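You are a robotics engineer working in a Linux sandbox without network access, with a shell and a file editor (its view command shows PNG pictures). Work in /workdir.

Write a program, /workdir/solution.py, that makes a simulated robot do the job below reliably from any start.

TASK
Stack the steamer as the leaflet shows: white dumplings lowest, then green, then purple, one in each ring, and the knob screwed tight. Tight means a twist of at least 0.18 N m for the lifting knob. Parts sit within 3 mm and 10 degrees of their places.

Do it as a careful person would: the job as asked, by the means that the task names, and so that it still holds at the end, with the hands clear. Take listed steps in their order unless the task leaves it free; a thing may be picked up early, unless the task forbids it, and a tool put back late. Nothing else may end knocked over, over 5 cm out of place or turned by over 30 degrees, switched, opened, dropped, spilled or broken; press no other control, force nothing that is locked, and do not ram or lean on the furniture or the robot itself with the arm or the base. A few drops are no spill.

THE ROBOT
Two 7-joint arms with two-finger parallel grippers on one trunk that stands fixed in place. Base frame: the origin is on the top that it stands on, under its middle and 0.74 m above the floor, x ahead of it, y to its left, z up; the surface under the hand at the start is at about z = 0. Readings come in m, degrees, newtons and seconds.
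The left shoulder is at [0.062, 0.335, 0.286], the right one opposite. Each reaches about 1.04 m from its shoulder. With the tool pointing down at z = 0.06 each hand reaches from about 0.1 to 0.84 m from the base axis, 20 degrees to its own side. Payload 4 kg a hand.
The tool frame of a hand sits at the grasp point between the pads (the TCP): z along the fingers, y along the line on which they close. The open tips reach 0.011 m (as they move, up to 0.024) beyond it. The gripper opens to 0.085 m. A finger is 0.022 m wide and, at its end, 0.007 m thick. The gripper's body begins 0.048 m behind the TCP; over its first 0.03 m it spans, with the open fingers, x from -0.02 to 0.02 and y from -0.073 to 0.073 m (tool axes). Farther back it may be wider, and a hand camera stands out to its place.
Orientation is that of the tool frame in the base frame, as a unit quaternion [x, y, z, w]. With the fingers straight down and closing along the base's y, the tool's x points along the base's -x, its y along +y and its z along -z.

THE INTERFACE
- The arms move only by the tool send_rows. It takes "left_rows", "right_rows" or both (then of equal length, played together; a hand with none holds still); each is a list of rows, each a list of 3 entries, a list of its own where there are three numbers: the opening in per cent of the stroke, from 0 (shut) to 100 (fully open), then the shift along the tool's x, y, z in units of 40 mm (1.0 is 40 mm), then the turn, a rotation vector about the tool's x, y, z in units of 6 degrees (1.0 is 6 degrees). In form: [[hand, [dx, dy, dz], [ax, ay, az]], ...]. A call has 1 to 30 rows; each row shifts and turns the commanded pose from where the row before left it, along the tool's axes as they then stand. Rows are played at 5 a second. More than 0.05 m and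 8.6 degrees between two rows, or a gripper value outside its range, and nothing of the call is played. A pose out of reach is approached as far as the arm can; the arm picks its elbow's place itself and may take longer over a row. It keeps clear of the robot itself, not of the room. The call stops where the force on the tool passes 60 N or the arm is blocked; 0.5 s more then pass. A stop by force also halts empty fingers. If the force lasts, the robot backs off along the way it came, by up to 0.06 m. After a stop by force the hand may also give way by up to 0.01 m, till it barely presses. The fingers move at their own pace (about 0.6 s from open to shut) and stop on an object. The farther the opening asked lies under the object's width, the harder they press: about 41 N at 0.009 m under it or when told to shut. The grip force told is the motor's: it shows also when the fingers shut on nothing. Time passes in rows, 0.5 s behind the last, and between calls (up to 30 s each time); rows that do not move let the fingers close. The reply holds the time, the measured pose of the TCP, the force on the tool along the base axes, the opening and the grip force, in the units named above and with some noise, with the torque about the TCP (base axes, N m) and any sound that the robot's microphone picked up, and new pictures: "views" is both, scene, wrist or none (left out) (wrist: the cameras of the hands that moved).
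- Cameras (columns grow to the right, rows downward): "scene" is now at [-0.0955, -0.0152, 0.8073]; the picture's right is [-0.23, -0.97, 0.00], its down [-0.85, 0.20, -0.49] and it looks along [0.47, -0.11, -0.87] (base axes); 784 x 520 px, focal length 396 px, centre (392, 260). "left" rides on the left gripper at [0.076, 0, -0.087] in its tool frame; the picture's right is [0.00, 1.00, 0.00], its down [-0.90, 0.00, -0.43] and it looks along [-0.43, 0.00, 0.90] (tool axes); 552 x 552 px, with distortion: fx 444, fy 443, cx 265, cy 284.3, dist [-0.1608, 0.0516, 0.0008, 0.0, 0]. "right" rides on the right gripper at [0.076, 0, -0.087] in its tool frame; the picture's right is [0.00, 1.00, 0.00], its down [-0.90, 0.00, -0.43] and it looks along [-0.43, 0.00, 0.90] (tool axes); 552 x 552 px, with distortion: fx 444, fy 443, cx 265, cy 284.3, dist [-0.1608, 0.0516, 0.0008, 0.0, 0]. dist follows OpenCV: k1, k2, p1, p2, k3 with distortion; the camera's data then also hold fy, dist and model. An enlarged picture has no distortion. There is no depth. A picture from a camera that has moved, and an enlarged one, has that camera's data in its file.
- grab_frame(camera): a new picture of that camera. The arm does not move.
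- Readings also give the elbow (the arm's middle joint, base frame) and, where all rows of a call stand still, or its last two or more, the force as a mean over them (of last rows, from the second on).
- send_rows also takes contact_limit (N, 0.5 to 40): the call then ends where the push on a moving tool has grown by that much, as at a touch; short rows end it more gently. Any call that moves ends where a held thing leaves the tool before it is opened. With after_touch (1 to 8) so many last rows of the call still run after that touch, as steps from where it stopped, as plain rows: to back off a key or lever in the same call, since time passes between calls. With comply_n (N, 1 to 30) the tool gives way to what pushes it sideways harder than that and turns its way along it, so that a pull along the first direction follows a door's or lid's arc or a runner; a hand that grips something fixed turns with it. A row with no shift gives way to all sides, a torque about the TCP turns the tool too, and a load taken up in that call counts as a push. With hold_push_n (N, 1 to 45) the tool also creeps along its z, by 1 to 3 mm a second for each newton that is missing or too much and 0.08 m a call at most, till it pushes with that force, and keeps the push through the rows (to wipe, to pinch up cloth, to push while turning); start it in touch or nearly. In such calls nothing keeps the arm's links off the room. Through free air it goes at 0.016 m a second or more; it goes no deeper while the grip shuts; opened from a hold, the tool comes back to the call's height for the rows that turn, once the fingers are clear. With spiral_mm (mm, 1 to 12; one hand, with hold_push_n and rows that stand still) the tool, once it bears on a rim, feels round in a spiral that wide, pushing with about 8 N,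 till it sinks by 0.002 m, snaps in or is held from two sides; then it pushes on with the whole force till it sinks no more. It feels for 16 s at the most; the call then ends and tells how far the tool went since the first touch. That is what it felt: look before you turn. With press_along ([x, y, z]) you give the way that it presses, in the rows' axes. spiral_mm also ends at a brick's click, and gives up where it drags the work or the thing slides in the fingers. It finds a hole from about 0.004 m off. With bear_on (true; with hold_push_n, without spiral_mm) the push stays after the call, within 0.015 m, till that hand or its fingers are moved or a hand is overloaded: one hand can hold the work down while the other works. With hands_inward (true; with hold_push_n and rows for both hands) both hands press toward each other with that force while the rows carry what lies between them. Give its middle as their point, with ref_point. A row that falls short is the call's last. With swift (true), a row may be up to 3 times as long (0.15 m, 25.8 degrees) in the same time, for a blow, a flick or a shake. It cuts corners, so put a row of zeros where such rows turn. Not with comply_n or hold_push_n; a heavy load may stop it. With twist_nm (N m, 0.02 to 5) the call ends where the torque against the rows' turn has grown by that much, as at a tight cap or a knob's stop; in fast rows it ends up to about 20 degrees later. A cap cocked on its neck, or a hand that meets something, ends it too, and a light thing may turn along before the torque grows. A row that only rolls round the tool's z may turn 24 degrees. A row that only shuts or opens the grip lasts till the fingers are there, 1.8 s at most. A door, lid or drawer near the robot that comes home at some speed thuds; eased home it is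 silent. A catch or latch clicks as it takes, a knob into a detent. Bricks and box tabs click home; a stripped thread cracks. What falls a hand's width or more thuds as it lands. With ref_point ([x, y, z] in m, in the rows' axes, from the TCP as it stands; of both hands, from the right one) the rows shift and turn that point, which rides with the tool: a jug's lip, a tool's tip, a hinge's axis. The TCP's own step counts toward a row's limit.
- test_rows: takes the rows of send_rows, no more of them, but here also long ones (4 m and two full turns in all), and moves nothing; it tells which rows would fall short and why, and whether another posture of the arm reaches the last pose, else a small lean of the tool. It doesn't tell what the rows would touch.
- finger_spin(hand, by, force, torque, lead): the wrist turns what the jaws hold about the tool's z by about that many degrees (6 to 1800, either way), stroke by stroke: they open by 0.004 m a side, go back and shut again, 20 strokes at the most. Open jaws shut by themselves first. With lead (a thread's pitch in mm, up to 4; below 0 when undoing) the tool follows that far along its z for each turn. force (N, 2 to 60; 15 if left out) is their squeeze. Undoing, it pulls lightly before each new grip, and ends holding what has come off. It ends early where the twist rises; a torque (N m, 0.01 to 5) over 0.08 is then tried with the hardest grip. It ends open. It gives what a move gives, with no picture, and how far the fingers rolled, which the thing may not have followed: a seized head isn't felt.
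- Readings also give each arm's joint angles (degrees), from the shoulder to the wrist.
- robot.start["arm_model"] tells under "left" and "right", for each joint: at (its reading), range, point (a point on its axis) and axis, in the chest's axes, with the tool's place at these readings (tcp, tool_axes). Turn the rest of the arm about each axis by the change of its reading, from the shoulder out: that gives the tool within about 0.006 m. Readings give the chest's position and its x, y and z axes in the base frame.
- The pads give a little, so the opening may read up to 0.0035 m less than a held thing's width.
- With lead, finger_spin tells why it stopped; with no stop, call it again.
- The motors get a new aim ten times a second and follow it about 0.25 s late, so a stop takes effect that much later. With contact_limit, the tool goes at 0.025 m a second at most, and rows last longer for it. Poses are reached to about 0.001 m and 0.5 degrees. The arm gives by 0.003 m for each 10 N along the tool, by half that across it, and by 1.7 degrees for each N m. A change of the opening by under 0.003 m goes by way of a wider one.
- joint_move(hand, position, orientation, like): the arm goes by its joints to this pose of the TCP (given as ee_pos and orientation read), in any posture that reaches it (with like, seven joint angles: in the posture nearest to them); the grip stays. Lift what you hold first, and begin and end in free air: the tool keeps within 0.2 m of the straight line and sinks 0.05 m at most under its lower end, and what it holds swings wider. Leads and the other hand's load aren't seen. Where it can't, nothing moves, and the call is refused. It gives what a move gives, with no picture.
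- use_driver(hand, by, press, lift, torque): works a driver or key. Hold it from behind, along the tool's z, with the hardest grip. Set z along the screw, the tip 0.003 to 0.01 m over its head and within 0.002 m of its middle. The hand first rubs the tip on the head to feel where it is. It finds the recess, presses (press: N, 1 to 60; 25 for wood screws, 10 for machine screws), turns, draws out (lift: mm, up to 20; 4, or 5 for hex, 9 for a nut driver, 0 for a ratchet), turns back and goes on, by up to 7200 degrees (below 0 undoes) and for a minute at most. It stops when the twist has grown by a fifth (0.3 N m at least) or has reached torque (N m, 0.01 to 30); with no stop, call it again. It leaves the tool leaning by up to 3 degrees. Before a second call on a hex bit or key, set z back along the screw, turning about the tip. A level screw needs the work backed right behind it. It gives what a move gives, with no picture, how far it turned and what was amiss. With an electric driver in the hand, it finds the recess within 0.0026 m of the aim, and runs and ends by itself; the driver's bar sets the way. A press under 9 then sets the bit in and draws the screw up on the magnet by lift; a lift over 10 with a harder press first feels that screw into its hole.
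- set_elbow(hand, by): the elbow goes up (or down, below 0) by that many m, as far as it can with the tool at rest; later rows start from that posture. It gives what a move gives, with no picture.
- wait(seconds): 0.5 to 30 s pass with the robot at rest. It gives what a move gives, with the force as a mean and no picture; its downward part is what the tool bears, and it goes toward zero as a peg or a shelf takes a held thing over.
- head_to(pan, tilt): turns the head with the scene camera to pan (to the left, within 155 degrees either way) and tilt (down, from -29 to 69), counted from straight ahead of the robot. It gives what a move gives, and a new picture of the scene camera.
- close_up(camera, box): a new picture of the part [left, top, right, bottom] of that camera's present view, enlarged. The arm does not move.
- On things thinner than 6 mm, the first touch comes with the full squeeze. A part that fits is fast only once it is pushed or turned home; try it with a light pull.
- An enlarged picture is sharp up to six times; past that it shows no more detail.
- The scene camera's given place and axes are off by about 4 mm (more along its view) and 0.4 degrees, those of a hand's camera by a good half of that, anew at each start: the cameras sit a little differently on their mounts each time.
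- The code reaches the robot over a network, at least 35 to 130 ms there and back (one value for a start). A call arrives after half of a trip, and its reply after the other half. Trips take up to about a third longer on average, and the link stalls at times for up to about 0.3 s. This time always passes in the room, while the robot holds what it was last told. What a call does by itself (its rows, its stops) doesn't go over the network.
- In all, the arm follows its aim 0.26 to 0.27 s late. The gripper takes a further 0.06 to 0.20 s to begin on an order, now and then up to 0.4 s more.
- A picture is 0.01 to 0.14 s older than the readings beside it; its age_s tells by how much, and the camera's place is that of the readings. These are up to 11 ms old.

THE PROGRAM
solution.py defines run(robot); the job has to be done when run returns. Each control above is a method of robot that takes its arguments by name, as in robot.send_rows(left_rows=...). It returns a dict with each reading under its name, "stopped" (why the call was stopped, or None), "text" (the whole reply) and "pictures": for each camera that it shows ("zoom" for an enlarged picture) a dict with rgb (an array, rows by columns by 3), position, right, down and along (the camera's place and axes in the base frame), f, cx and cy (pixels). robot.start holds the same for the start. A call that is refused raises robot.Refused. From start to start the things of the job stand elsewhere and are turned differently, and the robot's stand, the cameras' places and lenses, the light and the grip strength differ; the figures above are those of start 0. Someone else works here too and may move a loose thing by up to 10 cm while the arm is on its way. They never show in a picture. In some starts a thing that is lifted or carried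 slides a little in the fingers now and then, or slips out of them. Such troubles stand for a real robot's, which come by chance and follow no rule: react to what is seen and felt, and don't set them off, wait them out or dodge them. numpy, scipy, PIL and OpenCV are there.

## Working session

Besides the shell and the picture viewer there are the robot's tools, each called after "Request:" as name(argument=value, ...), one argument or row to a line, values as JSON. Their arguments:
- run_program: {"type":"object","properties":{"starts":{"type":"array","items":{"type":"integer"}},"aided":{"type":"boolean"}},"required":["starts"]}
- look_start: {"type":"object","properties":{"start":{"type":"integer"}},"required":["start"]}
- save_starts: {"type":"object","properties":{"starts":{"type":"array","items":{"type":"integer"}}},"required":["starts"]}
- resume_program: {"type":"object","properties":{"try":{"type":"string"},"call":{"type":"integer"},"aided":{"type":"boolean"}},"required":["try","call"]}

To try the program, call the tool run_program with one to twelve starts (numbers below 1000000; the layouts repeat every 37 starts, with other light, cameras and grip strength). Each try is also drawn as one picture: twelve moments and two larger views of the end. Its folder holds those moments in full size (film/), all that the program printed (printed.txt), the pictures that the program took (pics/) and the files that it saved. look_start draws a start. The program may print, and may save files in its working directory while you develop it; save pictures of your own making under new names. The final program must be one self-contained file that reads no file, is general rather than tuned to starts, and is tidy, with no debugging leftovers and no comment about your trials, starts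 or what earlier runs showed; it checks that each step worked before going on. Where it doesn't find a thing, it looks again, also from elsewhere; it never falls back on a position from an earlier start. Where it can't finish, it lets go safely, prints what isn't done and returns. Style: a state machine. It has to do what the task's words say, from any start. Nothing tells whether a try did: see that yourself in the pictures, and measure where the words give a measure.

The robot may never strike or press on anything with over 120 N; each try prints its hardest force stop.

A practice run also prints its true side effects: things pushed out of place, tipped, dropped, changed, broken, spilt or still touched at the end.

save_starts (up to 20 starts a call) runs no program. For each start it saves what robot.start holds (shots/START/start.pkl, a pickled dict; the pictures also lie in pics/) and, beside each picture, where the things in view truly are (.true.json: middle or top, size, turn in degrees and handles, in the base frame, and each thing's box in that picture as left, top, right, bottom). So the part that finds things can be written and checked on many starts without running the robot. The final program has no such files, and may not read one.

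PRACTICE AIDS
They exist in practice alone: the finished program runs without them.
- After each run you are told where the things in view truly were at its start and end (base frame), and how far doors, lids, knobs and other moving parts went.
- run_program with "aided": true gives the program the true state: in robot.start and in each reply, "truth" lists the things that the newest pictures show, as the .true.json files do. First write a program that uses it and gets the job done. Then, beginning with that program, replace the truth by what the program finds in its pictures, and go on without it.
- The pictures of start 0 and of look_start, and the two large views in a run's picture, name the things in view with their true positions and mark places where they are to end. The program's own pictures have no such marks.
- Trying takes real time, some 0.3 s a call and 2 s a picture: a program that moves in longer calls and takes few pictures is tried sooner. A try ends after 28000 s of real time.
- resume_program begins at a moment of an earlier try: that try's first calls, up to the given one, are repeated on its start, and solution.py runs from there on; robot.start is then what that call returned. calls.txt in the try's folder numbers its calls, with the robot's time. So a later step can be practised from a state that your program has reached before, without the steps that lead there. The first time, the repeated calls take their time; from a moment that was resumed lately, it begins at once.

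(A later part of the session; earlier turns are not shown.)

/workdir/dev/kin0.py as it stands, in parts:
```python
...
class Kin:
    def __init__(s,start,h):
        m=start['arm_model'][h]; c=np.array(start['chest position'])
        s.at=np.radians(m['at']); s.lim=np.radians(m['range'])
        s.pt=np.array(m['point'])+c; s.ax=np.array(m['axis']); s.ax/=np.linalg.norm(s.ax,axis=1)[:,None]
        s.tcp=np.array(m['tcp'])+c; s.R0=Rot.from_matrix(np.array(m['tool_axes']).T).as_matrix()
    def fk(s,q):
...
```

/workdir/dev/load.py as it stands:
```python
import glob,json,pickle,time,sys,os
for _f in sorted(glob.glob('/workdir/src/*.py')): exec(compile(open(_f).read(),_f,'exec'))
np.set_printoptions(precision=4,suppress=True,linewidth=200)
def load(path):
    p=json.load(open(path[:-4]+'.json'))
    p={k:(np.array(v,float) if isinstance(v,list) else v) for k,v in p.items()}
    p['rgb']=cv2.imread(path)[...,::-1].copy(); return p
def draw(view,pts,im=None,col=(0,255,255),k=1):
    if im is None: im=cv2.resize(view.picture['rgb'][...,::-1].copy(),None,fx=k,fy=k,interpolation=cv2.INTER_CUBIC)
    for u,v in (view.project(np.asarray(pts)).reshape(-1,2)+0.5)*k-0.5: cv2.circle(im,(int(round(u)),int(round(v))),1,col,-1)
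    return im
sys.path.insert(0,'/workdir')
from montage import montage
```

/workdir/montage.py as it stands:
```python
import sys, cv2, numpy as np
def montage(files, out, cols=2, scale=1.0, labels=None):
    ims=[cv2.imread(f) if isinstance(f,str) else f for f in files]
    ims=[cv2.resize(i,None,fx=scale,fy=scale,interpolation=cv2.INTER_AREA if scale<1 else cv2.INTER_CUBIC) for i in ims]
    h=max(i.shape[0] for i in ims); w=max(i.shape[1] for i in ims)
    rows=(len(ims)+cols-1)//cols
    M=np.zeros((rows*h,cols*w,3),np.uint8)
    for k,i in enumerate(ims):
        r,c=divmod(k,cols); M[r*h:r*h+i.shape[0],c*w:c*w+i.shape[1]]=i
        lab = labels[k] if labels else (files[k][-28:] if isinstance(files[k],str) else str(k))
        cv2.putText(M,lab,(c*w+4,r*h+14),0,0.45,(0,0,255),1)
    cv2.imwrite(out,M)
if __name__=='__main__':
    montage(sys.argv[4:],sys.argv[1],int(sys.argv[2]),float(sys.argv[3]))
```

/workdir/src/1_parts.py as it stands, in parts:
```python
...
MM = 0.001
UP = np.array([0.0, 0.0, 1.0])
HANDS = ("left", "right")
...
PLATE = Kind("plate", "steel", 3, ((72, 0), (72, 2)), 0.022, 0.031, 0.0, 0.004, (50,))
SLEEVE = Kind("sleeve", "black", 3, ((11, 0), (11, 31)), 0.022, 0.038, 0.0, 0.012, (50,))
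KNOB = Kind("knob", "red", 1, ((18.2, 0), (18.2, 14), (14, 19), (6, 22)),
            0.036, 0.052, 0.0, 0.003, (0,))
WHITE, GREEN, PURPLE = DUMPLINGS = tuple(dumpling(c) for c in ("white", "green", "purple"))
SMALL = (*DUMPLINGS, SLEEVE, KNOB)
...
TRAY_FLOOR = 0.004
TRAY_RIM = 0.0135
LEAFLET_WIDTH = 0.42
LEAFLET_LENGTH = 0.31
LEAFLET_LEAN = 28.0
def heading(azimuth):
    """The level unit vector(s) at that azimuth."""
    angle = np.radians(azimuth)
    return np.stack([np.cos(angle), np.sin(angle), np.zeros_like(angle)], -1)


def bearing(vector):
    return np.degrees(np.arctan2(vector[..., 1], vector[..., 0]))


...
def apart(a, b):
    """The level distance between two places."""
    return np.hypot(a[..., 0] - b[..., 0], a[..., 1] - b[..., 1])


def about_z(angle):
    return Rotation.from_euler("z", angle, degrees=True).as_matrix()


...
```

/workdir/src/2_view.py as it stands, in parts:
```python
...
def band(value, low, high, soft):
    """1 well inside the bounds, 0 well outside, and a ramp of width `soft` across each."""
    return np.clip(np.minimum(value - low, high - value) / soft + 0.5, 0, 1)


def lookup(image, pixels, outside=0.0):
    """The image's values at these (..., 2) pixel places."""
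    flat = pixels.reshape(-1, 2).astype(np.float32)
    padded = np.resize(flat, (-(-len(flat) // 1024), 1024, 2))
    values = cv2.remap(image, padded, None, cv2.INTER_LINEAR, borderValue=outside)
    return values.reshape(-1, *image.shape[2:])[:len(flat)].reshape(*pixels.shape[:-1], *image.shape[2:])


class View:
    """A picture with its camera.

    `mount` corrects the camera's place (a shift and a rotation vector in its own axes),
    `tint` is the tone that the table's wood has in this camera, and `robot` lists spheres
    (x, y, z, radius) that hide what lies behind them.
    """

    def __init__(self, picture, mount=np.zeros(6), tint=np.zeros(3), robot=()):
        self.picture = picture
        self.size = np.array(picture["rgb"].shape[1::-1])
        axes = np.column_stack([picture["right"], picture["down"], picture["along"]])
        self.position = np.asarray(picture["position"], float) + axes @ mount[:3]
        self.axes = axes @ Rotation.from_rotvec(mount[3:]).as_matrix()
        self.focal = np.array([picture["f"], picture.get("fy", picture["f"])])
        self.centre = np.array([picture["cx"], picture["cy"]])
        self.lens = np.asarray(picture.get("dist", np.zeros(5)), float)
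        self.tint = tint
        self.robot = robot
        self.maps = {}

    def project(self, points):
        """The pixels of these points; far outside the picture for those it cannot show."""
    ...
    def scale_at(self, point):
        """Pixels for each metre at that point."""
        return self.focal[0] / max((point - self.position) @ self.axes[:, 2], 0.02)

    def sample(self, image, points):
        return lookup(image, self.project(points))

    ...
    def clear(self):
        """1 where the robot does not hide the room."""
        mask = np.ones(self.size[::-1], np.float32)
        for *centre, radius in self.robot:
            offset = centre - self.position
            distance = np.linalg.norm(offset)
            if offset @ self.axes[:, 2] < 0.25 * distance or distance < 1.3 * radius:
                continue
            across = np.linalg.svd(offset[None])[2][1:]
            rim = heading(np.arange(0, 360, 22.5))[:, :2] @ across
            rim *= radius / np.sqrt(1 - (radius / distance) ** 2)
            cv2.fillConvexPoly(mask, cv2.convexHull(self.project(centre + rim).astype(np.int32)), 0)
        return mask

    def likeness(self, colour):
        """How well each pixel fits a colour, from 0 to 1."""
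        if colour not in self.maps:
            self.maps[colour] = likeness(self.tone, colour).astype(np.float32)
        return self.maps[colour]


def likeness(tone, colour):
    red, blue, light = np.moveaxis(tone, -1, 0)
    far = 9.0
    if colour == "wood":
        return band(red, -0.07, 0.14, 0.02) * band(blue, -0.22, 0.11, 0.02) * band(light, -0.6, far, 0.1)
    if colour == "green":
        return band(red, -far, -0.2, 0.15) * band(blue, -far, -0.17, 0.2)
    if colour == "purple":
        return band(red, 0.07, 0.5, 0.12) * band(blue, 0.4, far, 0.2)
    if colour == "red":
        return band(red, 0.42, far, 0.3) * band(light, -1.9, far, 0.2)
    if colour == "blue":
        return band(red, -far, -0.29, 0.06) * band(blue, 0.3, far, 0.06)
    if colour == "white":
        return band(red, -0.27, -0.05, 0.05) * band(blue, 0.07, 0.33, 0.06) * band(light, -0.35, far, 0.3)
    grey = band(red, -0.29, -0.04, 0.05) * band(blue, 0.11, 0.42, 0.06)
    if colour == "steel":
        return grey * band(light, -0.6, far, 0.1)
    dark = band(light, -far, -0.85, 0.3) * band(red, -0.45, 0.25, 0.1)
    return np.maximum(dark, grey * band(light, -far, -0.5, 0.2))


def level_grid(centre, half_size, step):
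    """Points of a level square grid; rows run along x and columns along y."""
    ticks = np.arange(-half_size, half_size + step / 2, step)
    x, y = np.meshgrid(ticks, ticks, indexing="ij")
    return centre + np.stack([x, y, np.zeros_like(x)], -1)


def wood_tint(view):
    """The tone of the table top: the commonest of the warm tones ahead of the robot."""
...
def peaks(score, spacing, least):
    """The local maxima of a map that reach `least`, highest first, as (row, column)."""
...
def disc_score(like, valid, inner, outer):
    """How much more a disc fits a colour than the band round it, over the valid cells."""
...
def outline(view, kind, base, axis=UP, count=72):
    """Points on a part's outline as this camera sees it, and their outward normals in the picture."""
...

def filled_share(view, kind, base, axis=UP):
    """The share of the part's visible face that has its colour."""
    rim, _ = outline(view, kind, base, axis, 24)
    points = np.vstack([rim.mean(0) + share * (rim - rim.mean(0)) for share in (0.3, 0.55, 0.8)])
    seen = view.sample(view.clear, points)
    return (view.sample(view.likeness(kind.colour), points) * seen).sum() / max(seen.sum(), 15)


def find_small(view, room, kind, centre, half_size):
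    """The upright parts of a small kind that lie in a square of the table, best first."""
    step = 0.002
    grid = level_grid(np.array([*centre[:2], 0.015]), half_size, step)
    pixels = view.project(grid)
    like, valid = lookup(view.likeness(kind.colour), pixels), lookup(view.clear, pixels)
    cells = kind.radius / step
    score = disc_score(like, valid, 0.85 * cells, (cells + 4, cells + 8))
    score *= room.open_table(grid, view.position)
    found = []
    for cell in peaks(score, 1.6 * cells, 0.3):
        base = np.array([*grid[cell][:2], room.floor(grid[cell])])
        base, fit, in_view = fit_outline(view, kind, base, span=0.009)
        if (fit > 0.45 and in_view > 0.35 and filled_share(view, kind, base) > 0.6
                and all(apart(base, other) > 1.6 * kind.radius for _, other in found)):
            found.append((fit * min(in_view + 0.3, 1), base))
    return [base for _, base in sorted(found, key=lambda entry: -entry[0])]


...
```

View /workdir/tmp/m1.png

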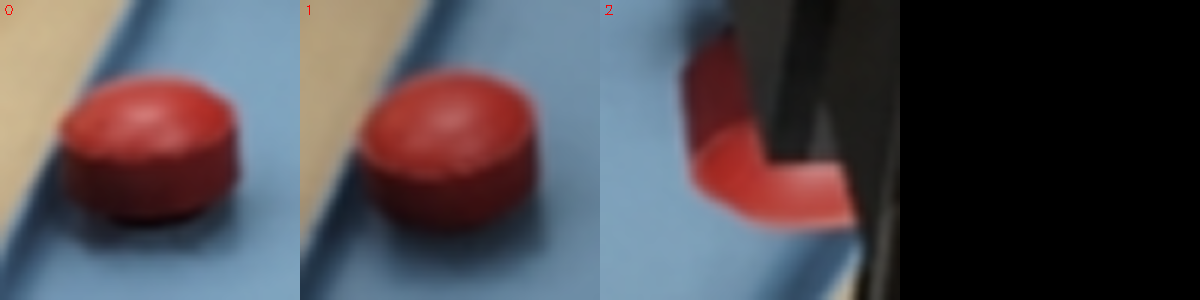

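```bash
cd /workdir; python3 - <<'E'
import re
s=open('src/1_parts.py').read()
s=s.replace('''((18.2, 0), (18.2, 14), (14, 19), (6, 22)),
            0.036, 0.052, 0.0, 0.003, (0,))''','''((11, 0), (17.4, 5), (17.4, 18), (13, 21), (5, 22.5)),
            0.035, 0.052, 0.0, 0.006, (0,))''')
open('src/1_parts.py','w').write(s)
E
cat > src/3_room.py <<'E'

# ---------------------------------------------------------------- the room

@dataclass
class Box:
    centre: np.ndarray
    half: np.ndarray
    axes: np.ndarray = field(default_factory=lambda: np.eye(3))

    def local(self, points):
        return (points - self.centre) @ self.axes

    def distance(self, points):
        beyond = np.abs(self.local(points)) - self.half
        return np.linalg.norm(np.maximum(beyond, 0), axis=-1) + np.minimum(beyond.max(-1), 0)


def box_between(low, high):
    low, high = np.array(low), np.array(high)
    return Box((low + high) / 2, (high - low) / 2)


@dataclass
class Room:
    """The table's edges, and the leaflet and trays on it."""

    back: float
    left: float
    right: float
    leaflet: Box
    trays: list

    def floor(self, point):
        """The height of the surface under a place."""
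        on_tray = any((np.abs(tray.local(point)[:2]) < tray.half[:2]).all() for tray in self.trays)
        return TRAY_FLOOR if on_tray else 0.0

    def open_table(self, points, eye):
        """Which points lie on the table and are not behind the leaflet when seen from `eye`."""
        x, y = points[..., 0], points[..., 1]
        on_table = (x > -0.04) & (x < self.back - 0.01) & (y > self.right + 0.01) & (y < self.left)
        near, far = self.leaflet.local(eye), self.leaflet.local(points)
        share = near[0] / np.where(np.abs(near[0] - far[..., 0]) < 1e-6, 1e-6, near[0] - far[..., 0])
        crossing = near[1:] + share[..., None] * (far[..., 1:] - near[1:])
        hidden = (share > 0) & (share < 1) & (np.abs(crossing) < self.leaflet.half[1:] + 0.005).all(-1)
        return on_table & ~hidden

    def furniture(self):
        """The walls, the counter on the left with what stands on it, and the leaflet."""
        foot = self.leaflet.centre - self.leaflet.half[2] * self.leaflet.axes[:, 2]
        ahead = heading(bearing(self.leaflet.axes[:, 0]))
        prop = Box(foot + 0.15 * ahead + 0.05 * UP, np.array([0.08, LEAFLET_WIDTH / 2, 0.05]),
                   about_z(bearing(ahead)))
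        return [box_between((self.back, -2, -1), (2, 2, 2)),
                box_between((-2, -2, -1), (2, self.right, 2)),
                box_between((0.12, self.left, -1), (2, 2, 0.19)),
                box_between((0.25, self.left + 0.09, -1), (2, 2, 2)),
                self.leaflet, prop]

    def rims(self):
        boxes = []
        for tray, along, side in product(self.trays, (0, 1), (-1, 1)):
            half = tray.half.copy()
            half[along] = 0.003
            boxes.append(Box(tray.centre + side * (tray.half[along] - 0.003) * tray.axes[:, along],
                             half, tray.axes))
        return boxes


class TableMap:
    """The colours of the table from above, gathered from several views."""

    STEP = 0.003

    def __init__(self, views):
        self.grid = level_grid(np.array([0.4, 0.0, 0.006]), 0.96, self.STEP)[140:-140]
        self.x, self.y = self.grid[:, 0, 0], self.grid[0, :, 1]
        pixels = [view.project(self.grid) for view in views]
        seen = [lookup(view.clear, where) for view, where in zip(views, pixels)]
        self.valid = (sum(seen) > 0.9).astype(np.float32)
        self.like = {
            colour: self.valid * sum(lookup(view.likeness(colour), where) * weight
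                                     for view, where, weight in zip(views, pixels, seen))
            / np.maximum(sum(seen), 0.9)
            for colour in ("wood", "steel", "blue", "black")}

    def edge(self, wood, valid, ticks):
        """Where the wood ends, going along the first axis."""
        seen = valid.sum(1)
        bare = (seen > 15) & (wood.sum(1) < 0.12 * seen)
        run = np.convolve(bare, np.ones(5), "valid") == 5
        last = np.argmax(run) if run.any() else len(ticks) - 1
        return ticks[np.flatnonzero(seen[:last] > 15).max(initial=0)]

    def edges(self):
        wood, valid = self.like["wood"], self.valid
        rows = (self.x > 0.0) & (self.x < 0.75)
        left = self.edge(wood[rows].T[self.y > 0], valid[rows].T[self.y > 0], self.y[self.y > 0])
        right = self.edge(*(part[self.y < 0][::-1] for part in (wood[rows].T, valid[rows].T, self.y)))
        columns, rows = (self.y > right) & (self.y < left), self.x > 0.3
        return self.edge(wood[rows][:, columns], valid[rows][:, columns], self.x[rows]), left, right

    def leaflet(self, back, left, right):
        """The leaflet, by the straight foot of a pale sheet of its width."""
        half, depth, front = round(LEAFLET_WIDTH / 2 / self.STEP), 12, 5
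        kernel = np.zeros((2 * depth + 1, 2 * half + 25), np.float32)
        kernel[depth:, 12:-12] = 2 / ((depth + 1) * (2 * half + 1))
        kernel[depth - front:depth, 12:-12] = -1 / (front * (2 * half + 1))
        kernel[depth:, :10] = kernel[depth:, -10:] = -0.25 / (10 * (depth + 1))
        pale = self.like["steel"] + 0.5 * (1 - self.valid)
        allowed = np.outer((self.x > 0.3) & (self.x < back - 0.08), (self.y > right) & (self.y < left))
        options = []
        for yaw in np.arange(-12, 13, 1.5):
            padded = np.pad(kernel, ((20, 20), (5, 5)))
            middle = (padded.shape[1] // 2, padded.shape[0] // 2)
            turned = cv2.warpAffine(padded, cv2.getRotationMatrix2D(middle, yaw, 1), padded.shape[::-1])
            score = cv2.filter2D(pale, -1, turned) * allowed
            options.append((score.max(), yaw, np.unravel_index(np.argmax(score), score.shape)))
        _, yaw, cell = max(options)
        axes = about_z(yaw) @ Rotation.from_euler("y", LEAFLET_LEAN, degrees=True).as_matrix()
        half = np.array([0.003, LEAFLET_WIDTH / 2 + 0.005, LEAFLET_LENGTH / 2])
        return Box(self.grid[cell] * [1, 1, 0] + half[2] * axes[:, 2], half, axes)

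    def tray(self, colour, table):
        """The largest patch of that colour on the table as a tray, or None."""
        mask = ((self.like[colour] > 0.5) & table).astype(np.uint8)
        thin = 9 if colour == "black" else 2
        mask = cv2.morphologyEx(mask, cv2.MORPH_CLOSE, np.ones((3, 3)))
        mask = cv2.morphologyEx(mask, cv2.MORPH_OPEN, cv2.getStructuringElement(cv2.MORPH_ELLIPSE, (thin, thin)))
        count, labels, stats, _ = cv2.connectedComponentsWithStats(mask)
        if count < 2 or stats[1:, 4].max() * self.STEP ** 2 < 0.01:
            return None
        cells = self.grid[labels == 1 + np.argmax(stats[1:, 4])]
        middle, size, yaw = cv2.minAreaRect(cells[:, :2].astype(np.float32))
        return Box(np.array([*middle, TRAY_RIM / 2]), np.array([*size, TRAY_RIM]) / 2, about_z(yaw))

    def room(self, eye):
        edges = self.edges()
        room = Room(*edges, self.leaflet(*edges), [])
        table = room.open_table(self.grid, eye)
        room.trays = [tray for tray in (self.tray("blue", table), self.tray("black", table)) if tray]
        return room

    def discs(self, room, eye):
        """The middles of the steel discs: the plates and the stand's foot."""
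        cells = PLATE.radius / self.STEP
        table = room.open_table(self.grid, eye)
        score = disc_score(self.like["steel"] * table, self.valid, cells - 1, (cells + 2, cells + 5))
        return [self.grid[cell] * [1, 1, 0] for cell in peaks(score * table, 1.5 * cells, 0.4)]

E
cat > src/4_arm.py <<'E'

# ---------------------------------------------------------------- the arms

STROKE = 0.085
PAD_HALF_WIDTH = 0.011
CAMERA_PLACE = np.array([0.076, 0.0, -0.087])
CAMERA_LEAN = 25.5          # at this tilt a hand's camera looks straight down


def tool_axes(poses):
    """The tool's axes, as columns, for (..., 5) poses."""
    ahead, tilt = heading(poses[..., 3]), np.radians(poses[..., 4:5])
    x = np.cos(tilt) * ahead + np.sin(tilt) * UP
    z = np.sin(tilt) * ahead - np.cos(tilt) * UP
    return np.stack([x, np.cross(z, x), z], -1)


def pose_of(position, axes):
    return np.array([*position, bearing(np.cross(UP, axes[:, 1])),
                     np.degrees(np.arctan2(axes[2, 0], -axes[2, 2]))])


def pose_with(point_in_tool, point, azimuth, tilt):
    """The poses at that azimuth and tilt that bring a point of the tool to `point`."""
    azimuth, tilt = np.broadcast_arrays(azimuth, tilt)
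    poses = np.zeros((*azimuth.shape, 5))
    poses[..., 3], poses[..., 4] = azimuth, tilt
    poses[..., :3] = point - (tool_axes(poses) @ point_in_tool[..., None])[..., 0]
    return poses


def shifted(poses, shift):
    poses = np.array(poses, float)
    poses[..., :3] += shift
    return poses


def at_height(poses, height):
    poses = np.array(poses, float)
    poses[..., 2] = height
    return poses


def tip_reach(opening):
    """How far the fingertips stand beyond the TCP at this opening."""
    return 0.0243 - 0.057 + np.sqrt(0.057 ** 2 - (opening / 2 - 0.006) ** 2)


def hand_spheres(opening):
    """The hand as spheres (x, y, z, radius) in the tool's axes; the fingers come first."""
    inner, tip = opening / 2 / MM, tip_reach(opening) / MM
    finger = [(x, inner + 3.5, tip - 3.5, 3.7) for x in (-7.5, 0, 7.5)]
    finger += [(x, inner + 7, tip - back, 7.5) for x in (-4.5, 4.5) for back in (12, 22, 32)]
    links = [(x, y, z, r) for x in (-7, 7) for y, z, r in
             ((inner + 12, tip - 42, 12), (inner + 21, tip - 52, 12), (inner / 2 + 37, -52, 13),
              (inner / 4 + 48, -70, 13), (48, -86, 13), (inner / 2 + 15, -48, 12))]
    links += [(0, 20, -68, 22), (0, 22, -92, 23), (55, 26, -149, 25)]
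    middle = [(0, 0, -112, 41), (-40, 0, -93, 16), (-40, 0, -109, 16), (82, 0, -98, 21),
              (55, 0, -116, 16), (55, 0, -149, 24), (0, 0, -150, 45), (0, 0, -195, 46),
              (0, 0, -245, 48), (0, 0, -305, 57)]
    mirrored = [(x, side * y, z, r) for x, y, z, r in finger + links for side in (-1, 1)]
    return np.array(mirrored + middle) * MM


FINGER_SPHERES = 18


def placed_spheres(spheres, position, axes):
    centres = position[..., None, :] + spheres[:, :3] @ np.swapaxes(axes, -1, -2)
    return np.concatenate([centres, np.broadcast_to(spheres[:, 3:], (*centres.shape[:-1], 1))], -1)


def chain(start, end, radii):
    """Spheres of these radii, evenly spaced between two points."""
    share = np.linspace(0, 1, len(radii))[:, None]
    centres = start[..., None, :] * (1 - share) + end[..., None, :] * share
    return np.concatenate([centres, np.broadcast_to(np.array(radii)[:, None], (*centres.shape[:-1], 1))], -1)


# The trunk: its foot, the bracket on it, the pole and the head.
TRUNK = np.vstack([
    [(0, 0, 0, 0.054), (0, 0, 0.025, 0.054), (0, 0, 0.062, 0.044), (-0.12, 0, 0.82, 0.09)],
    *(chain(np.array([-0.02, y, 0.095]), np.array([0.056, y, 0.095]), [0.016] * 5) for y in (-0.013, 0.013)),
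    chain(np.array([-0.01, 0, 0.11]), np.array([-0.16, 0, 0.74]), [0.03] * 16)])


class Arm:
    """The kinematics of one arm, for many postures at once.  Joint angles are in radians."""

    UPPER_SPHERES = 9

    def __init__(self, start, name):
        model = start["arm_model"][name]
        origin, chest = np.array(start["chest position"]), np.array(start["chest axes"])
        self.name = name
        self.zero, self.limits = np.radians(model["at"]), np.radians(model["range"])
        self.points = origin + np.array(model["point"]) @ chest
        self.axes = np.array(model["axis"]) @ chest
        self.axes /= np.linalg.norm(self.axes, axis=1)[:, None]
        self.cross = np.cross(np.eye(3)[None], self.axes[:, None])
        self.tcp = origin + np.array(model["tcp"]) @ chest
        self.tool = Rotation.from_matrix((np.array(model["tool_axes"]) @ chest).T).as_matrix()
        self.foot = self.points[0] * [1, 1, 0]
        self.pillar = chain(self.foot, self.foot + self.points[1, 2] * UP, [0.05] * 8 + [0.056, 0.06, 0.06])

    def forward(self, joints):
        """The TCP, the tool's axes, and each joint's point and axis."""
        turn, shift = np.broadcast_to(np.eye(3), (len(joints), 3, 3)), np.zeros((len(joints), 3))
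        points, axes = [], []
        for point, axis, cross, angle in zip(self.points, self.axes, self.cross, (joints - self.zero).T):
            points.append(turn @ point + shift)
            axes.append(turn @ axis)
            turn = turn @ (np.eye(3) + np.sin(angle)[:, None, None] * cross
                           + (1 - np.cos(angle))[:, None, None] * (cross @ cross))
            shift = points[-1] - turn @ point
        return turn @ self.tcp + shift, turn @ self.tool, np.stack(points, 1), np.stack(axes, 1)

    def follow(self, joints, poses):
        """The postures (n, m, 7) in which the arm passes through (n, m, 5) poses with the least
        motion of its joints, their joint points, and whether each way is reached throughout."""
        postures, places, reached = [], [], np.ones(len(joints), bool)
        for pose in np.swapaxes(poses, 0, 1):
            goal = tool_axes(pose)
            for rounds_left in (2, 1, 0):
                tcp, tool, points, axes = self.forward(joints)
                turn = np.cross(np.swapaxes(tool, 1, 2), np.swapaxes(goal, 1, 2)).sum(1) / 2
                error = np.hstack([pose[:, :3] - tcp, 0.3 * turn])
                jacobian = np.concatenate([np.cross(axes, tcp[:, None] - points), 0.3 * axes], 2)
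                square = np.swapaxes(jacobian, 1, 2) @ jacobian + 2e-5 * np.eye(6)
                step = (jacobian @ np.linalg.solve(square, error[..., None]))[..., 0]
                joints = joints + step / np.maximum(np.abs(step).max(1) / 0.5, 1)[:, None]
            reached &= np.linalg.norm(error, axis=1) < 0.003
            postures.append(joints)
            places.append(points)
        return np.stack(postures, 1), np.stack(places, 1), reached

    def margin(self, joints):
        """How far the nearest joint is from the end of its range, in degrees."""
        return np.degrees(np.minimum(joints - self.limits[:, 0], self.limits[:, 1] - joints).min(-1))

    def link_spheres(self, points):
        """The upper arm (first) and the forearm as spheres."""
        upper = chain(points[..., 1, :], points[..., 3, :], [0.056] + [0.05] * 7 + [0.062])
        fore = chain(points[..., 3, :], points[..., 5, :], [0.05] * 7)[..., 1:-1, :]
        return np.concatenate([upper, fore], -2)

    def spheres(self, joints, opening):
        """The whole arm in one posture, without its pillar."""
        tcp, tool, points, _ = self.forward(joints[None])
        return np.vstack([placed_spheres(hand_spheres(opening), tcp[0], tool[0]), self.link_spheres(points[0])])

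    def rest_posture(self, outward):
        """The arm folded high above its pillar, turned outward by that many degrees."""
        swing = outward * np.sign(self.foot[1]) * np.sign(self.axes[0, 2])
        return np.radians([swing, -20, 0, 96, 0, 104, 0])

E
cat > tmp/t4.py <<'E'
exec(open('/workdir/dev/load.py').read())
ims=[];ims2=[]
for s in range(20):
    st=pickle.load(open(f'shots/{s}/start.pkl','rb')); T=json.load(open(f'shots/{s}/pics/000_scene.true.json'))['things']
    off=np.array([t['centre'][:2] for t in T if t['name']=='steaming plate']).max(0)-[0.466,0.362]
    arms=[Arm(st,h) for h in HANDS]
    rb=np.vstack([TRUNK]+[a.pillar for a in arms]+[a.spheres(np.radians(st[a.name+'_joint angles']),0.085) for a in arms]); rb[:,3]+=0.003
    t0=time.time(); v=View(st['pictures']['scene'],robot=rb); v=View(v.picture,tint=wood_tint(v),robot=rb)
    M=TableMap([v]); room=M.room(v.position); D=M.discs(room,v.position)
    foot=room.leaflet.centre-room.leaflet.half[2]*room.leaflet.axes[:,2]
    F={k.colour:find_small(v,room,k,np.array([0.35,0,0]),0.85) for k in SMALL}
    err=[min([apart(np.array(t['centre']),b) for b in F['black' if 'sleeve' in t['name'] else t['name'].split()[0]]],default=9) for t in T if 'steam' not in t['name']]
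    print(s,'edges',np.round([room.back-off[0],room.left-off[1],room.right-off[1]],3),'leaf',(foot[:2]-off).round(3),round(bearing(room.leaflet.axes[:,0])),'trays',[np.sort(t.half[:2]).round(3).tolist() for t in room.trays],len(D),[len(f) for f in F.values()],'miss',sum(e>0.02 for e in err),'%.1f'%(time.time()-t0))
    im=v.picture['rgb'][...,::-1].copy(); im[v.clear<0.5]//=2
    for k in SMALL:
        for b in F[k.colour]: draw(v,outline(v,k,b,count=10)[0],im)
    for b in room.trays+[room.leaflet]:
        C=[b.centre+b.axes@(b.half*np.array(c)) for c in product((-1,1),repeat=3)]; cv2.polylines(im,[cv2.convexHull(v.project(np.array(C)).astype(np.int32))],True,(0,0,255))
    for d in D: draw(v,d+0.072*heading(np.arange(0,360,20)),im,(255,0,0))
    ims.append(im)
montage([ims[i] for i in (1,2,5,9,14,15)],'tmp/m1.png',2,1)
E
python3 tmp/t4.py
```

```text
0 edges [ 0.796  0.598 -0.584] leaf [ 0.586 -0.002] -2 trays [[0.168, 0.17], [0.12, 0.161]] 4 [7, 4, 4, 5, 1] miss 0 1.4
1 edges [ 0.79   0.602 -0.583] leaf [0.565 0.002] 0 trays [[0.169, 0.171], [0.122, 0.156]] 4 [6, 3, 3, 5, 1] miss 2 1.2
2 edges [ 0.819  0.596 -0.604] leaf [0.594 0.035] -2 trays [[0.169, 0.172], [0.121, 0.159]] 4 [5, 4, 4, 5, 1] miss 1 1.2
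3 edges [ 0.811  0.593 -0.595] leaf [0.592 0.014] -2 trays [[0.169, 0.171], [0.12, 0.157]] 4 [7, 3, 2, 6, 1] miss 1 1.3
4 edges [ 0.807  0.159 -0.606] leaf [0.588 0.003] 0 trays [[0.028, 0.169], [0.12, 0.16]] 1 [7, 4, 4, 14, 1] miss 0 1.3
5 edges [ 0.816  0.159 -0.618] leaf [0.597 0.   ] 2 trays [[0.025, 0.171], [0.121, 0.165]] 2 [7, 4, 3, 8, 1] miss 6 1.3
6 edges [ 0.793  0.142 -0.605] leaf [ 0.565 -0.002] 0 trays [[0.121, 0.159]] 2 [7, 4, 4, 7, 0] miss 0 1.2
7 edges [ 0.802  0.597 -0.594] leaf [0.586 0.018] 0 trays [[0.168, 0.17], [0.119, 0.156]] 4 [6, 4, 4, 9, 1] miss 0 1.2
8 edges [ 0.798  0.165 -0.6  ] leaf [0.585 0.045] 0 trays [[0.025, 0.171], [0.122, 0.157]] 1 [7, 4, 4, 6, 1] miss 0 1.2
9 edges [ 0.814  0.591 -0.597] leaf [0.598 0.051] 0 trays [[0.172, 0.174], [0.121, 0.163]] 5 [7, 4, 4, 9, 1] miss 1 1.2
10 edges [ 0.802  0.6   -0.591] leaf [0.577 0.006] 0 trays [[0.171, 0.173], [0.12, 0.159]] 4 [5, 4, 4, 8, 1] miss 0 1.3
11 edges [ 0.817  0.596 -0.604] leaf [ 0.583 -0.004] 0 trays [[0.171, 0.172], [0.123, 0.159]] 4 [8, 3, 1, 6, 1] miss 3 1.2
12 edges [ 0.793  0.594 -0.6  ] leaf [ 0.583 -0.012] 0 trays [[0.162, 0.171], [0.122, 0.159]] 4 [7, 4, 4, 8, 1] miss 0 1.2
13 edges [ 0.822  0.189 -0.588] leaf [0.606 0.018] 0 trays [[0.031, 0.174], [0.124, 0.164]] 2 [8, 4, 4, 10, 1] miss 5 1.2
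14 edges [ 0.787  0.588 -0.597] leaf [0.571 0.033] 0 trays [[0.168, 0.17], [0.119, 0.156]] 4 [8, 4, 4, 7, 1] miss 0 1.2
15 edges [ 0.82   0.6   -0.609] leaf [0.589 0.003] 0 trays [[0.171, 0.174], [0.111, 0.117]] 4 [9, 2, 3, 5, 1] miss 3 1.2
16 edges [ 0.805  0.597 -0.594] leaf [0.589 0.048] -2 trays [[0.169, 0.169], [0.119, 0.158]] 4 [7, 4, 4, 7, 1] miss 0 1.3
17 edges [ 0.805  0.599 -0.589] leaf [0.58  0.017] 0 trays [[0.168, 0.17], [0.118, 0.157]] 4 [6, 4, 2, 4, 1] miss 1 1.2
18 edges [ 0.799  0.595 -0.602] leaf [0.583 0.022] 2 trays [[0.168, 0.169], [0.118, 0.156]] 4 [7, 3, 4, 10, 1] miss 0 1.1
19 edges [ 0.796  0.588 -0.597] leaf [0.58  0.027] 0 trays [[0.169, 0.169], [0.119, 0.158]] 4 [7, 4, 4, 5, 1] miss 0 1.2
```

View /workdir/tmp/m1.png

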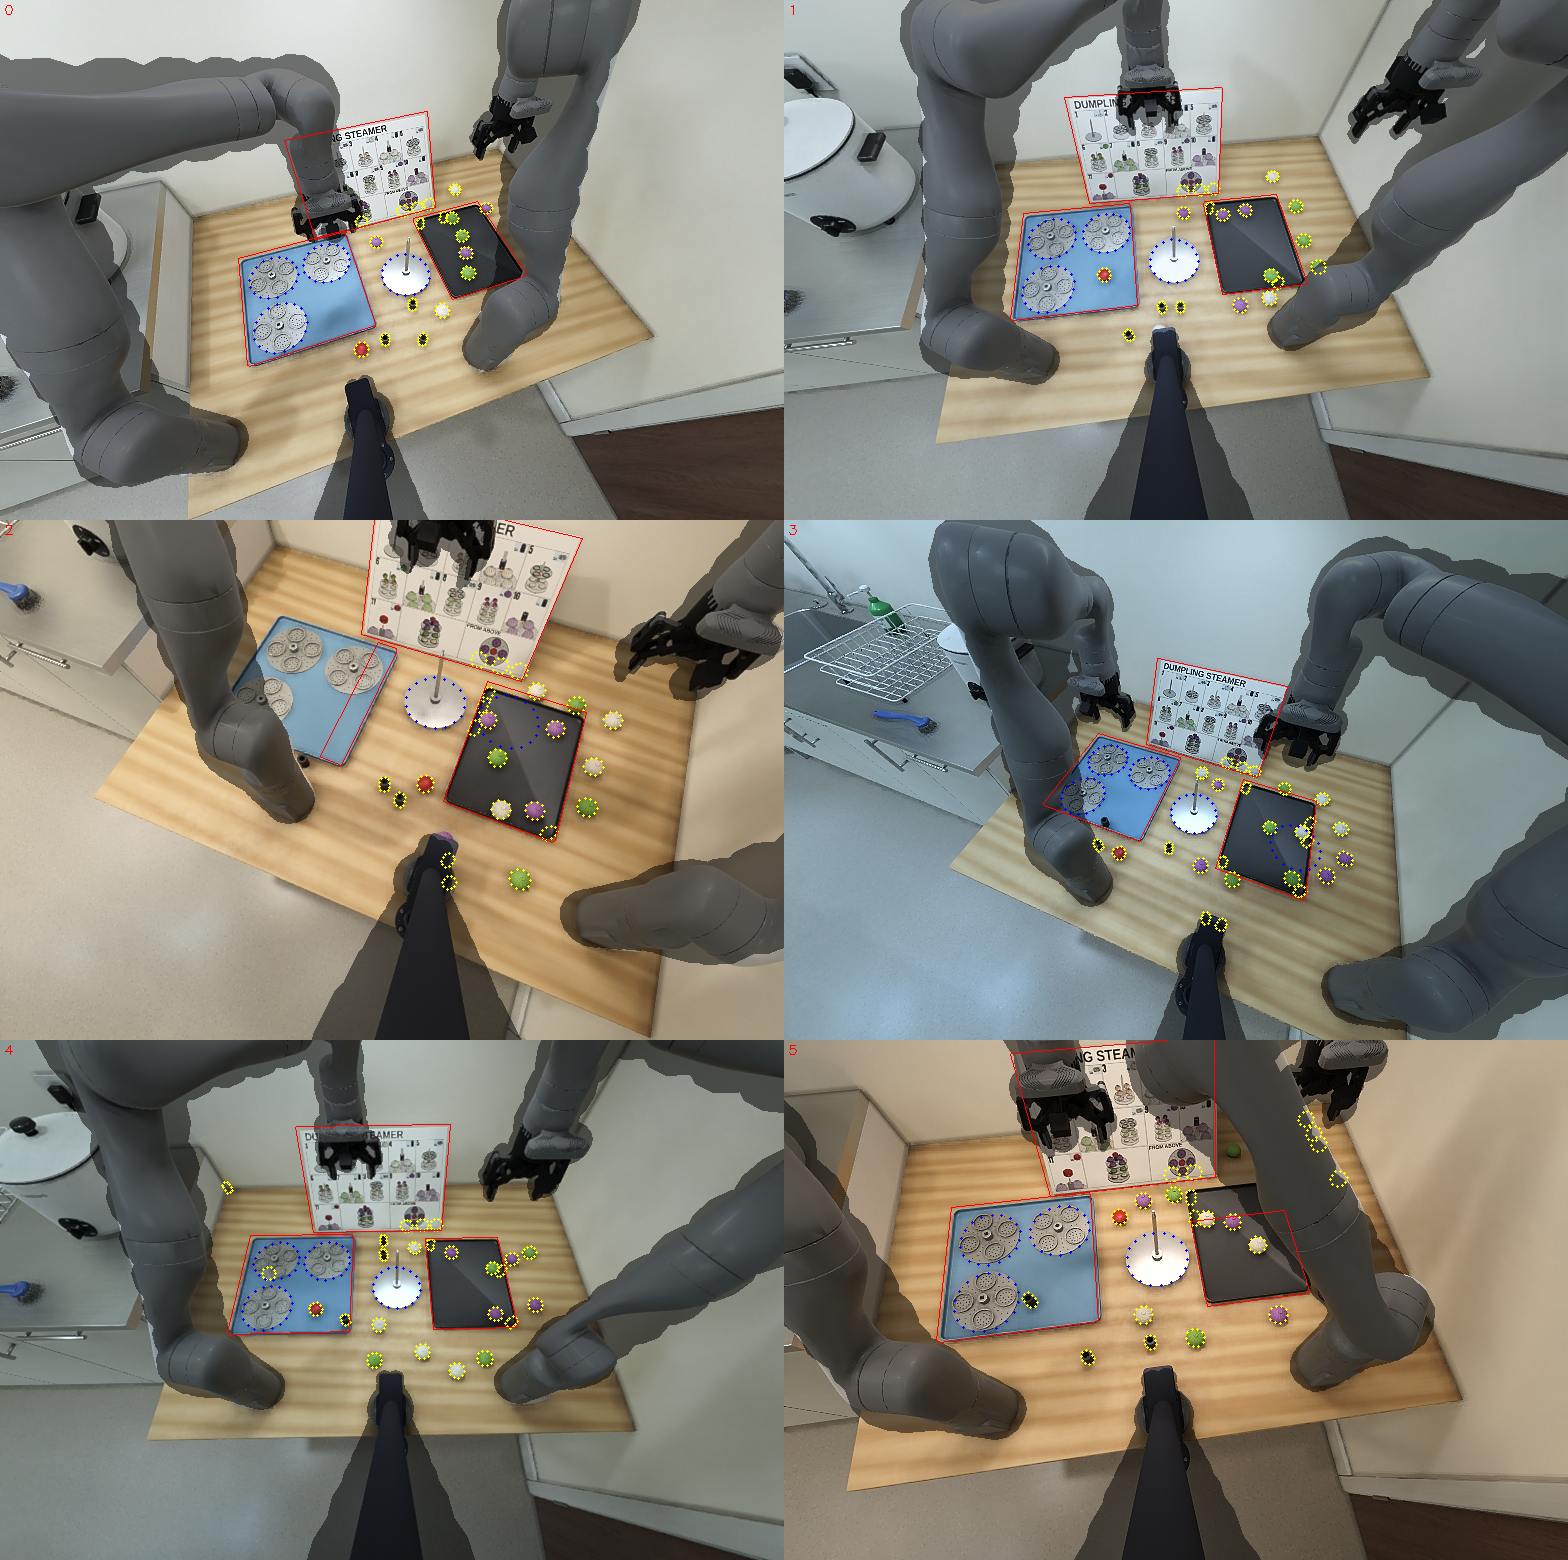

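```bash
cd /workdir; python3 - <<'E'
def sub(f,a,b,n=1):
    s=open(f).read(); assert s.count(a)>=1,(f,a); open(f,'w').write(s.replace(a,b) if n==0 else s.replace(a,b,n))
f='src/2_view.py'
sub(f,'''`tint` is the tone that the table's wood has in this camera, and `robot` lists spheres
    (x, y, z, radius) that hide what lies behind them.''','''`tint` is the tone that the table's wood has in this camera.  `robot` (spheres as x, y, z,
    radius) and `leaflet` (a box) hide what lies behind them.''')
sub(f,'tint=np.zeros(3), robot=()):','tint=np.zeros(3), robot=(), leaflet=None):')
sub(f,"        self.robot = robot\n","        self.robot = robot\n        self.leaflet = leaflet\n")
sub(f,'''"""1 where the robot does not hide the room."""''','''"""1 where neither the robot nor the leaflet hides the room."""''')
sub(f,'''            offset = centre - self.position
''','''            radius += 0.0015 + 0.15 * radius
            offset = centre - self.position
''')
sub(f,'''            cv2.fillConvexPoly(mask, cv2.convexHull(self.project(centre + rim).astype(np.int32)), 0)
        return mask
''','''            cv2.fillConvexPoly(mask, cv2.convexHull(self.project(centre + rim).astype(np.int32)), 0)
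        if self.leaflet is not None:
            ticks = np.linspace(-1, 1, 30)
            face = np.stack(np.meshgrid([-1], ticks, ticks), -1).reshape(-1, 3)
            face = self.leaflet.centre + face * self.leaflet.half @ self.leaflet.axes.T
            ahead = (face - self.position) @ self.axes[:, 2]
            face = face[ahead > 0.4 * np.linalg.norm(face - self.position, axis=1)]
            if len(face) > 3:
                cv2.fillConvexPoly(mask, cv2.convexHull(self.project(face).astype(np.int32)), 0)
        return mask
''')
sub(f,'''    if colour == "steel":
        return grey * band(light, -0.6, far, 0.1)
''','''    if colour == "steel":
        return grey * band(light, -0.5, far, 0.1)
    if colour == "slate":
        return np.maximum(grey * band(light, -far, -0.3, 0.1), band(light, -far, -1.0, 0.1))
''')
sub(f,'''def filled_share(view, kind, base, axis=UP):
    """The share of the part's visible face that has its colour."""
    rim, _ = outline(view, kind, base, axis, 24)
    points = np.vstack([rim.mean(0) + share * (rim - rim.mean(0)) for share in (0.3, 0.55, 0.8)])
    seen = view.sample(view.clear, points)
    return (view.sample(view.likeness(kind.colour), points) * seen).sum() / max(seen.sum(), 15)
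''','''def colour_shares(view, kind, base, axis=UP):
    """The shares of a part's visible face, and of a band round it, that have its colour."""
    rim, normals = outline(view, kind, base, axis, 36)
    pixels, scale = view.project(rim), view.scale_at(base)
    face = np.vstack([pixels.mean(0) + share * (pixels - pixels.mean(0)) for share in (0.3, 0.55, 0.8)])
    around = np.vstack([pixels + normals * (1.5 + gap * scale) for gap in (0.002, 0.005)])
    return [(lookup(view.likeness(kind.colour), where) * lookup(view.clear, where)).sum()
            / max(lookup(view.clear, where).sum(), 20) for where in (face, around)]
''')
sub(f,'''    """The upright parts of a small kind that lie in a square of the table, best first."""''','''    """The upright parts of a small kind in a square of the table, as (quality, base), best first."""''')
sub(f,"room.open_table(grid, view.position)","room.on_table(grid)")
sub(f,'''        if (fit > 0.45 and in_view > 0.35 and filled_share(view, kind, base) > 0.6
                and all(apart(base, other) > 1.6 * kind.radius for _, other in found)):
            found.append((fit * min(in_view + 0.3, 1), base))
    return [base for _, base in sorted(found, key=lambda entry: -entry[0])]
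''','''        face, around = colour_shares(view, kind, base)
        if (fit > 0.5 and in_view > 0.45 and face > 0.7 and around < (0.2 if kind is SLEEVE else 0.35)
                and all(apart(base, other) > 1.6 * kind.radius for _, other in found)):
            found.append((fit * (face - around) * min(in_view + 0.2, 1), base))
    return sorted(found, key=lambda entry: -entry[0])
''')
f='src/3_room.py'
s=open(f).read(); a=s.index('    def open_table'); b=s.index('    def furniture')
s=s[:a]+'''    def on_table(self, points):
        x, y = points[..., 0], points[..., 1]
        return (x > -0.04) & (x < self.back - 0.015) & (y > self.right + 0.015) & (y < self.left - 0.005)

'''+s[b:]
a=s.index('    def room(self, eye)')
s=s[:a]+'''    def room(self):
        edges = self.edges()
        room = Room(*edges, self.leaflet(*edges), [])
        table = room.on_table(self.grid) & (room.leaflet.distance(self.grid) > 0.008)
        table &= room.furniture()[-1].distance(self.grid) > 0.05
        room.trays = [tray for tray in (self.tray("blue", table), self.tray("slate", table)) if tray]
        return room

    def discs(self, room):
        """The middles of the steel discs: the plates and the stand's foot."""
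        cells = PLATE.radius / self.STEP
        score = disc_score(self.like["steel"], self.valid, cells - 1, (cells + 2, cells + 5))
        score *= room.on_table(self.grid)
        return [self.grid[cell] * [1, 1, 0] for cell in peaks(score, 1.5 * cells, 0.4)]

'''
s=s.replace('"blue", "black")}','"blue", "slate")}').replace('colour == "black"','colour == "slate"').replace('wood, valid = self.like["wood"], self.valid','wood, valid = self.like["wood"] + self.like["blue"], self.valid')
open(f,'w').write(s)
sub('src/4_arm.py','[0.056] + [0.05] * 7 + [0.062]','[0.056] * 8 + [0.064]')
sub('src/4_arm.py','[0.03] * 16','[0.022] * 24')
f='tmp/t4.py'
sub(f,"; rb[:,3]+=0.003","")
sub(f,"room=M.room(v.position); D=M.discs(room,v.position)","room=M.room(); v=View(v.picture,tint=v.tint,robot=rb,leaflet=room.leaflet); D=TableMap([v]).discs(room)")
sub(f,"F={k.colour:find_small(v,room,k,np.array([0.35,0,0]),0.85) for k in SMALL}","F={k.colour:[b for _,b in find_small(v,room,k,np.array([0.35,0,0]),0.85)] for k in SMALL}")
E
python3 tmp/t4.py | cut -c1-150
```

```text
0 edges [ 0.796  0.598 -0.584] leaf [ 0.586 -0.002] -2 trays [[0.168, 0.17], [0.119, 0.161]] 4 [4, 4, 3, 3, 1] miss 1 1.0
1 edges [ 0.793  0.602 -0.184] leaf [ 0.565 -0.001] 0 trays [[0.169, 0.171], [0.024, 0.156]] 4 [1, 0, 1, 3, 1] miss 8 0.9
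2 edges [ 0.819  0.482 -0.604] leaf [0.594 0.035] -2 trays [[0.169, 0.172], [0.118, 0.159]] 4 [2, 3, 4, 3, 1] miss 2 0.9
3 edges [ 0.811  0.593 -0.595] leaf [0.592 0.014] -2 trays [[0.169, 0.171], [0.118, 0.156]] 4 [4, 3, 2, 4, 1] miss 1 0.9
4 edges [ 0.807  0.576 -0.606] leaf [0.588 0.003] 0 trays [[0.168, 0.169], [0.118, 0.16]] 4 [4, 4, 4, 4, 1] miss 0 1.0
5 edges [ 0.816  0.585 -0.618] leaf [0.597 0.   ] 2 trays [[0.168, 0.172], [0.122, 0.165]] 4 [4, 4, 3, 3, 1] miss 5 1.0
6 edges [ 0.793  0.592 -0.605] leaf [ 0.565 -0.002] 0 trays [[0.171, 0.172], [0.12, 0.159]] 4 [4, 4, 4, 2, 0] miss 0 1.0
7 edges [ 0.802  0.597 -0.594] leaf [0.586 0.018] 0 trays [[0.168, 0.17], [0.119, 0.156]] 4 [4, 4, 3, 2, 1] miss 1 1.0
8 edges [ 0.798  0.594 -0.6  ] leaf [0.585 0.045] 0 trays [[0.171, 0.171], [0.121, 0.157]] 4 [4, 4, 4, 3, 1] miss 0 0.9
9 edges [ 0.814  0.591 -0.597] leaf [0.598 0.051] 0 trays [[0.172, 0.174], [0.121, 0.162]] 4 [4, 4, 4, 3, 1] miss 2 0.9
10 edges [ 0.802  0.6   -0.591] leaf [0.577 0.006] 0 trays [[0.171, 0.173], [0.12, 0.159]] 4 [4, 4, 4, 3, 1] miss 1 1.0
11 edges [ 0.817  0.599 -0.607] leaf [ 0.583 -0.004] 0 trays [[0.171, 0.172], [0.12, 0.159]] 4 [4, 3, 1, 3, 1] miss 3 0.9
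12 edges [ 0.793  0.594 -0.6  ] leaf [ 0.583 -0.012] 0 trays [[0.147, 0.17], [0.121, 0.157]] 4 [4, 4, 4, 3, 1] miss 0 1.0
13 edges [ 0.822  0.621 -0.588] leaf [0.606 0.018] 0 trays [[0.174, 0.175], [0.122, 0.162]] 4 [4, 4, 4, 2, 1] miss 6 1.0
14 edges [ 0.784  0.588 -0.597] leaf [0.571 0.033] 0 trays [[0.168, 0.17], [0.119, 0.156]] 4 [4, 4, 4, 2, 1] miss 0 0.9
15 edges [ 0.82   0.6   -0.609] leaf [0.589 0.003] 0 trays [[0.171, 0.174], [0.102, 0.108]] 4 [3, 2, 3, 3, 1] miss 3 1.0
16 edges [ 0.805  0.597 -0.594] leaf [0.589 0.048] -2 trays [[0.169, 0.169], [0.119, 0.156]] 4 [4, 4, 4, 2, 1] miss 1 1.0
17 edges [ 0.805  0.599 -0.589] leaf [0.58  0.017] 0 trays [[0.168, 0.17], [0.118, 0.156]] 4 [1, 4, 2, 3, 1] miss 3 0.9
18 edges [ 0.799  0.595 -0.602] leaf [0.583 0.022] 2 trays [[0.168, 0.169], [0.118, 0.156]] 4 [4, 3, 4, 1, 1] miss 1 0.9
19 edges [ 0.796  0.588 -0.597] leaf [0.58  0.027] 0 trays [[0.169, 0.169], [0.119, 0.156]] 4 [4, 4, 4, 2, 1] miss 1 0.9
```

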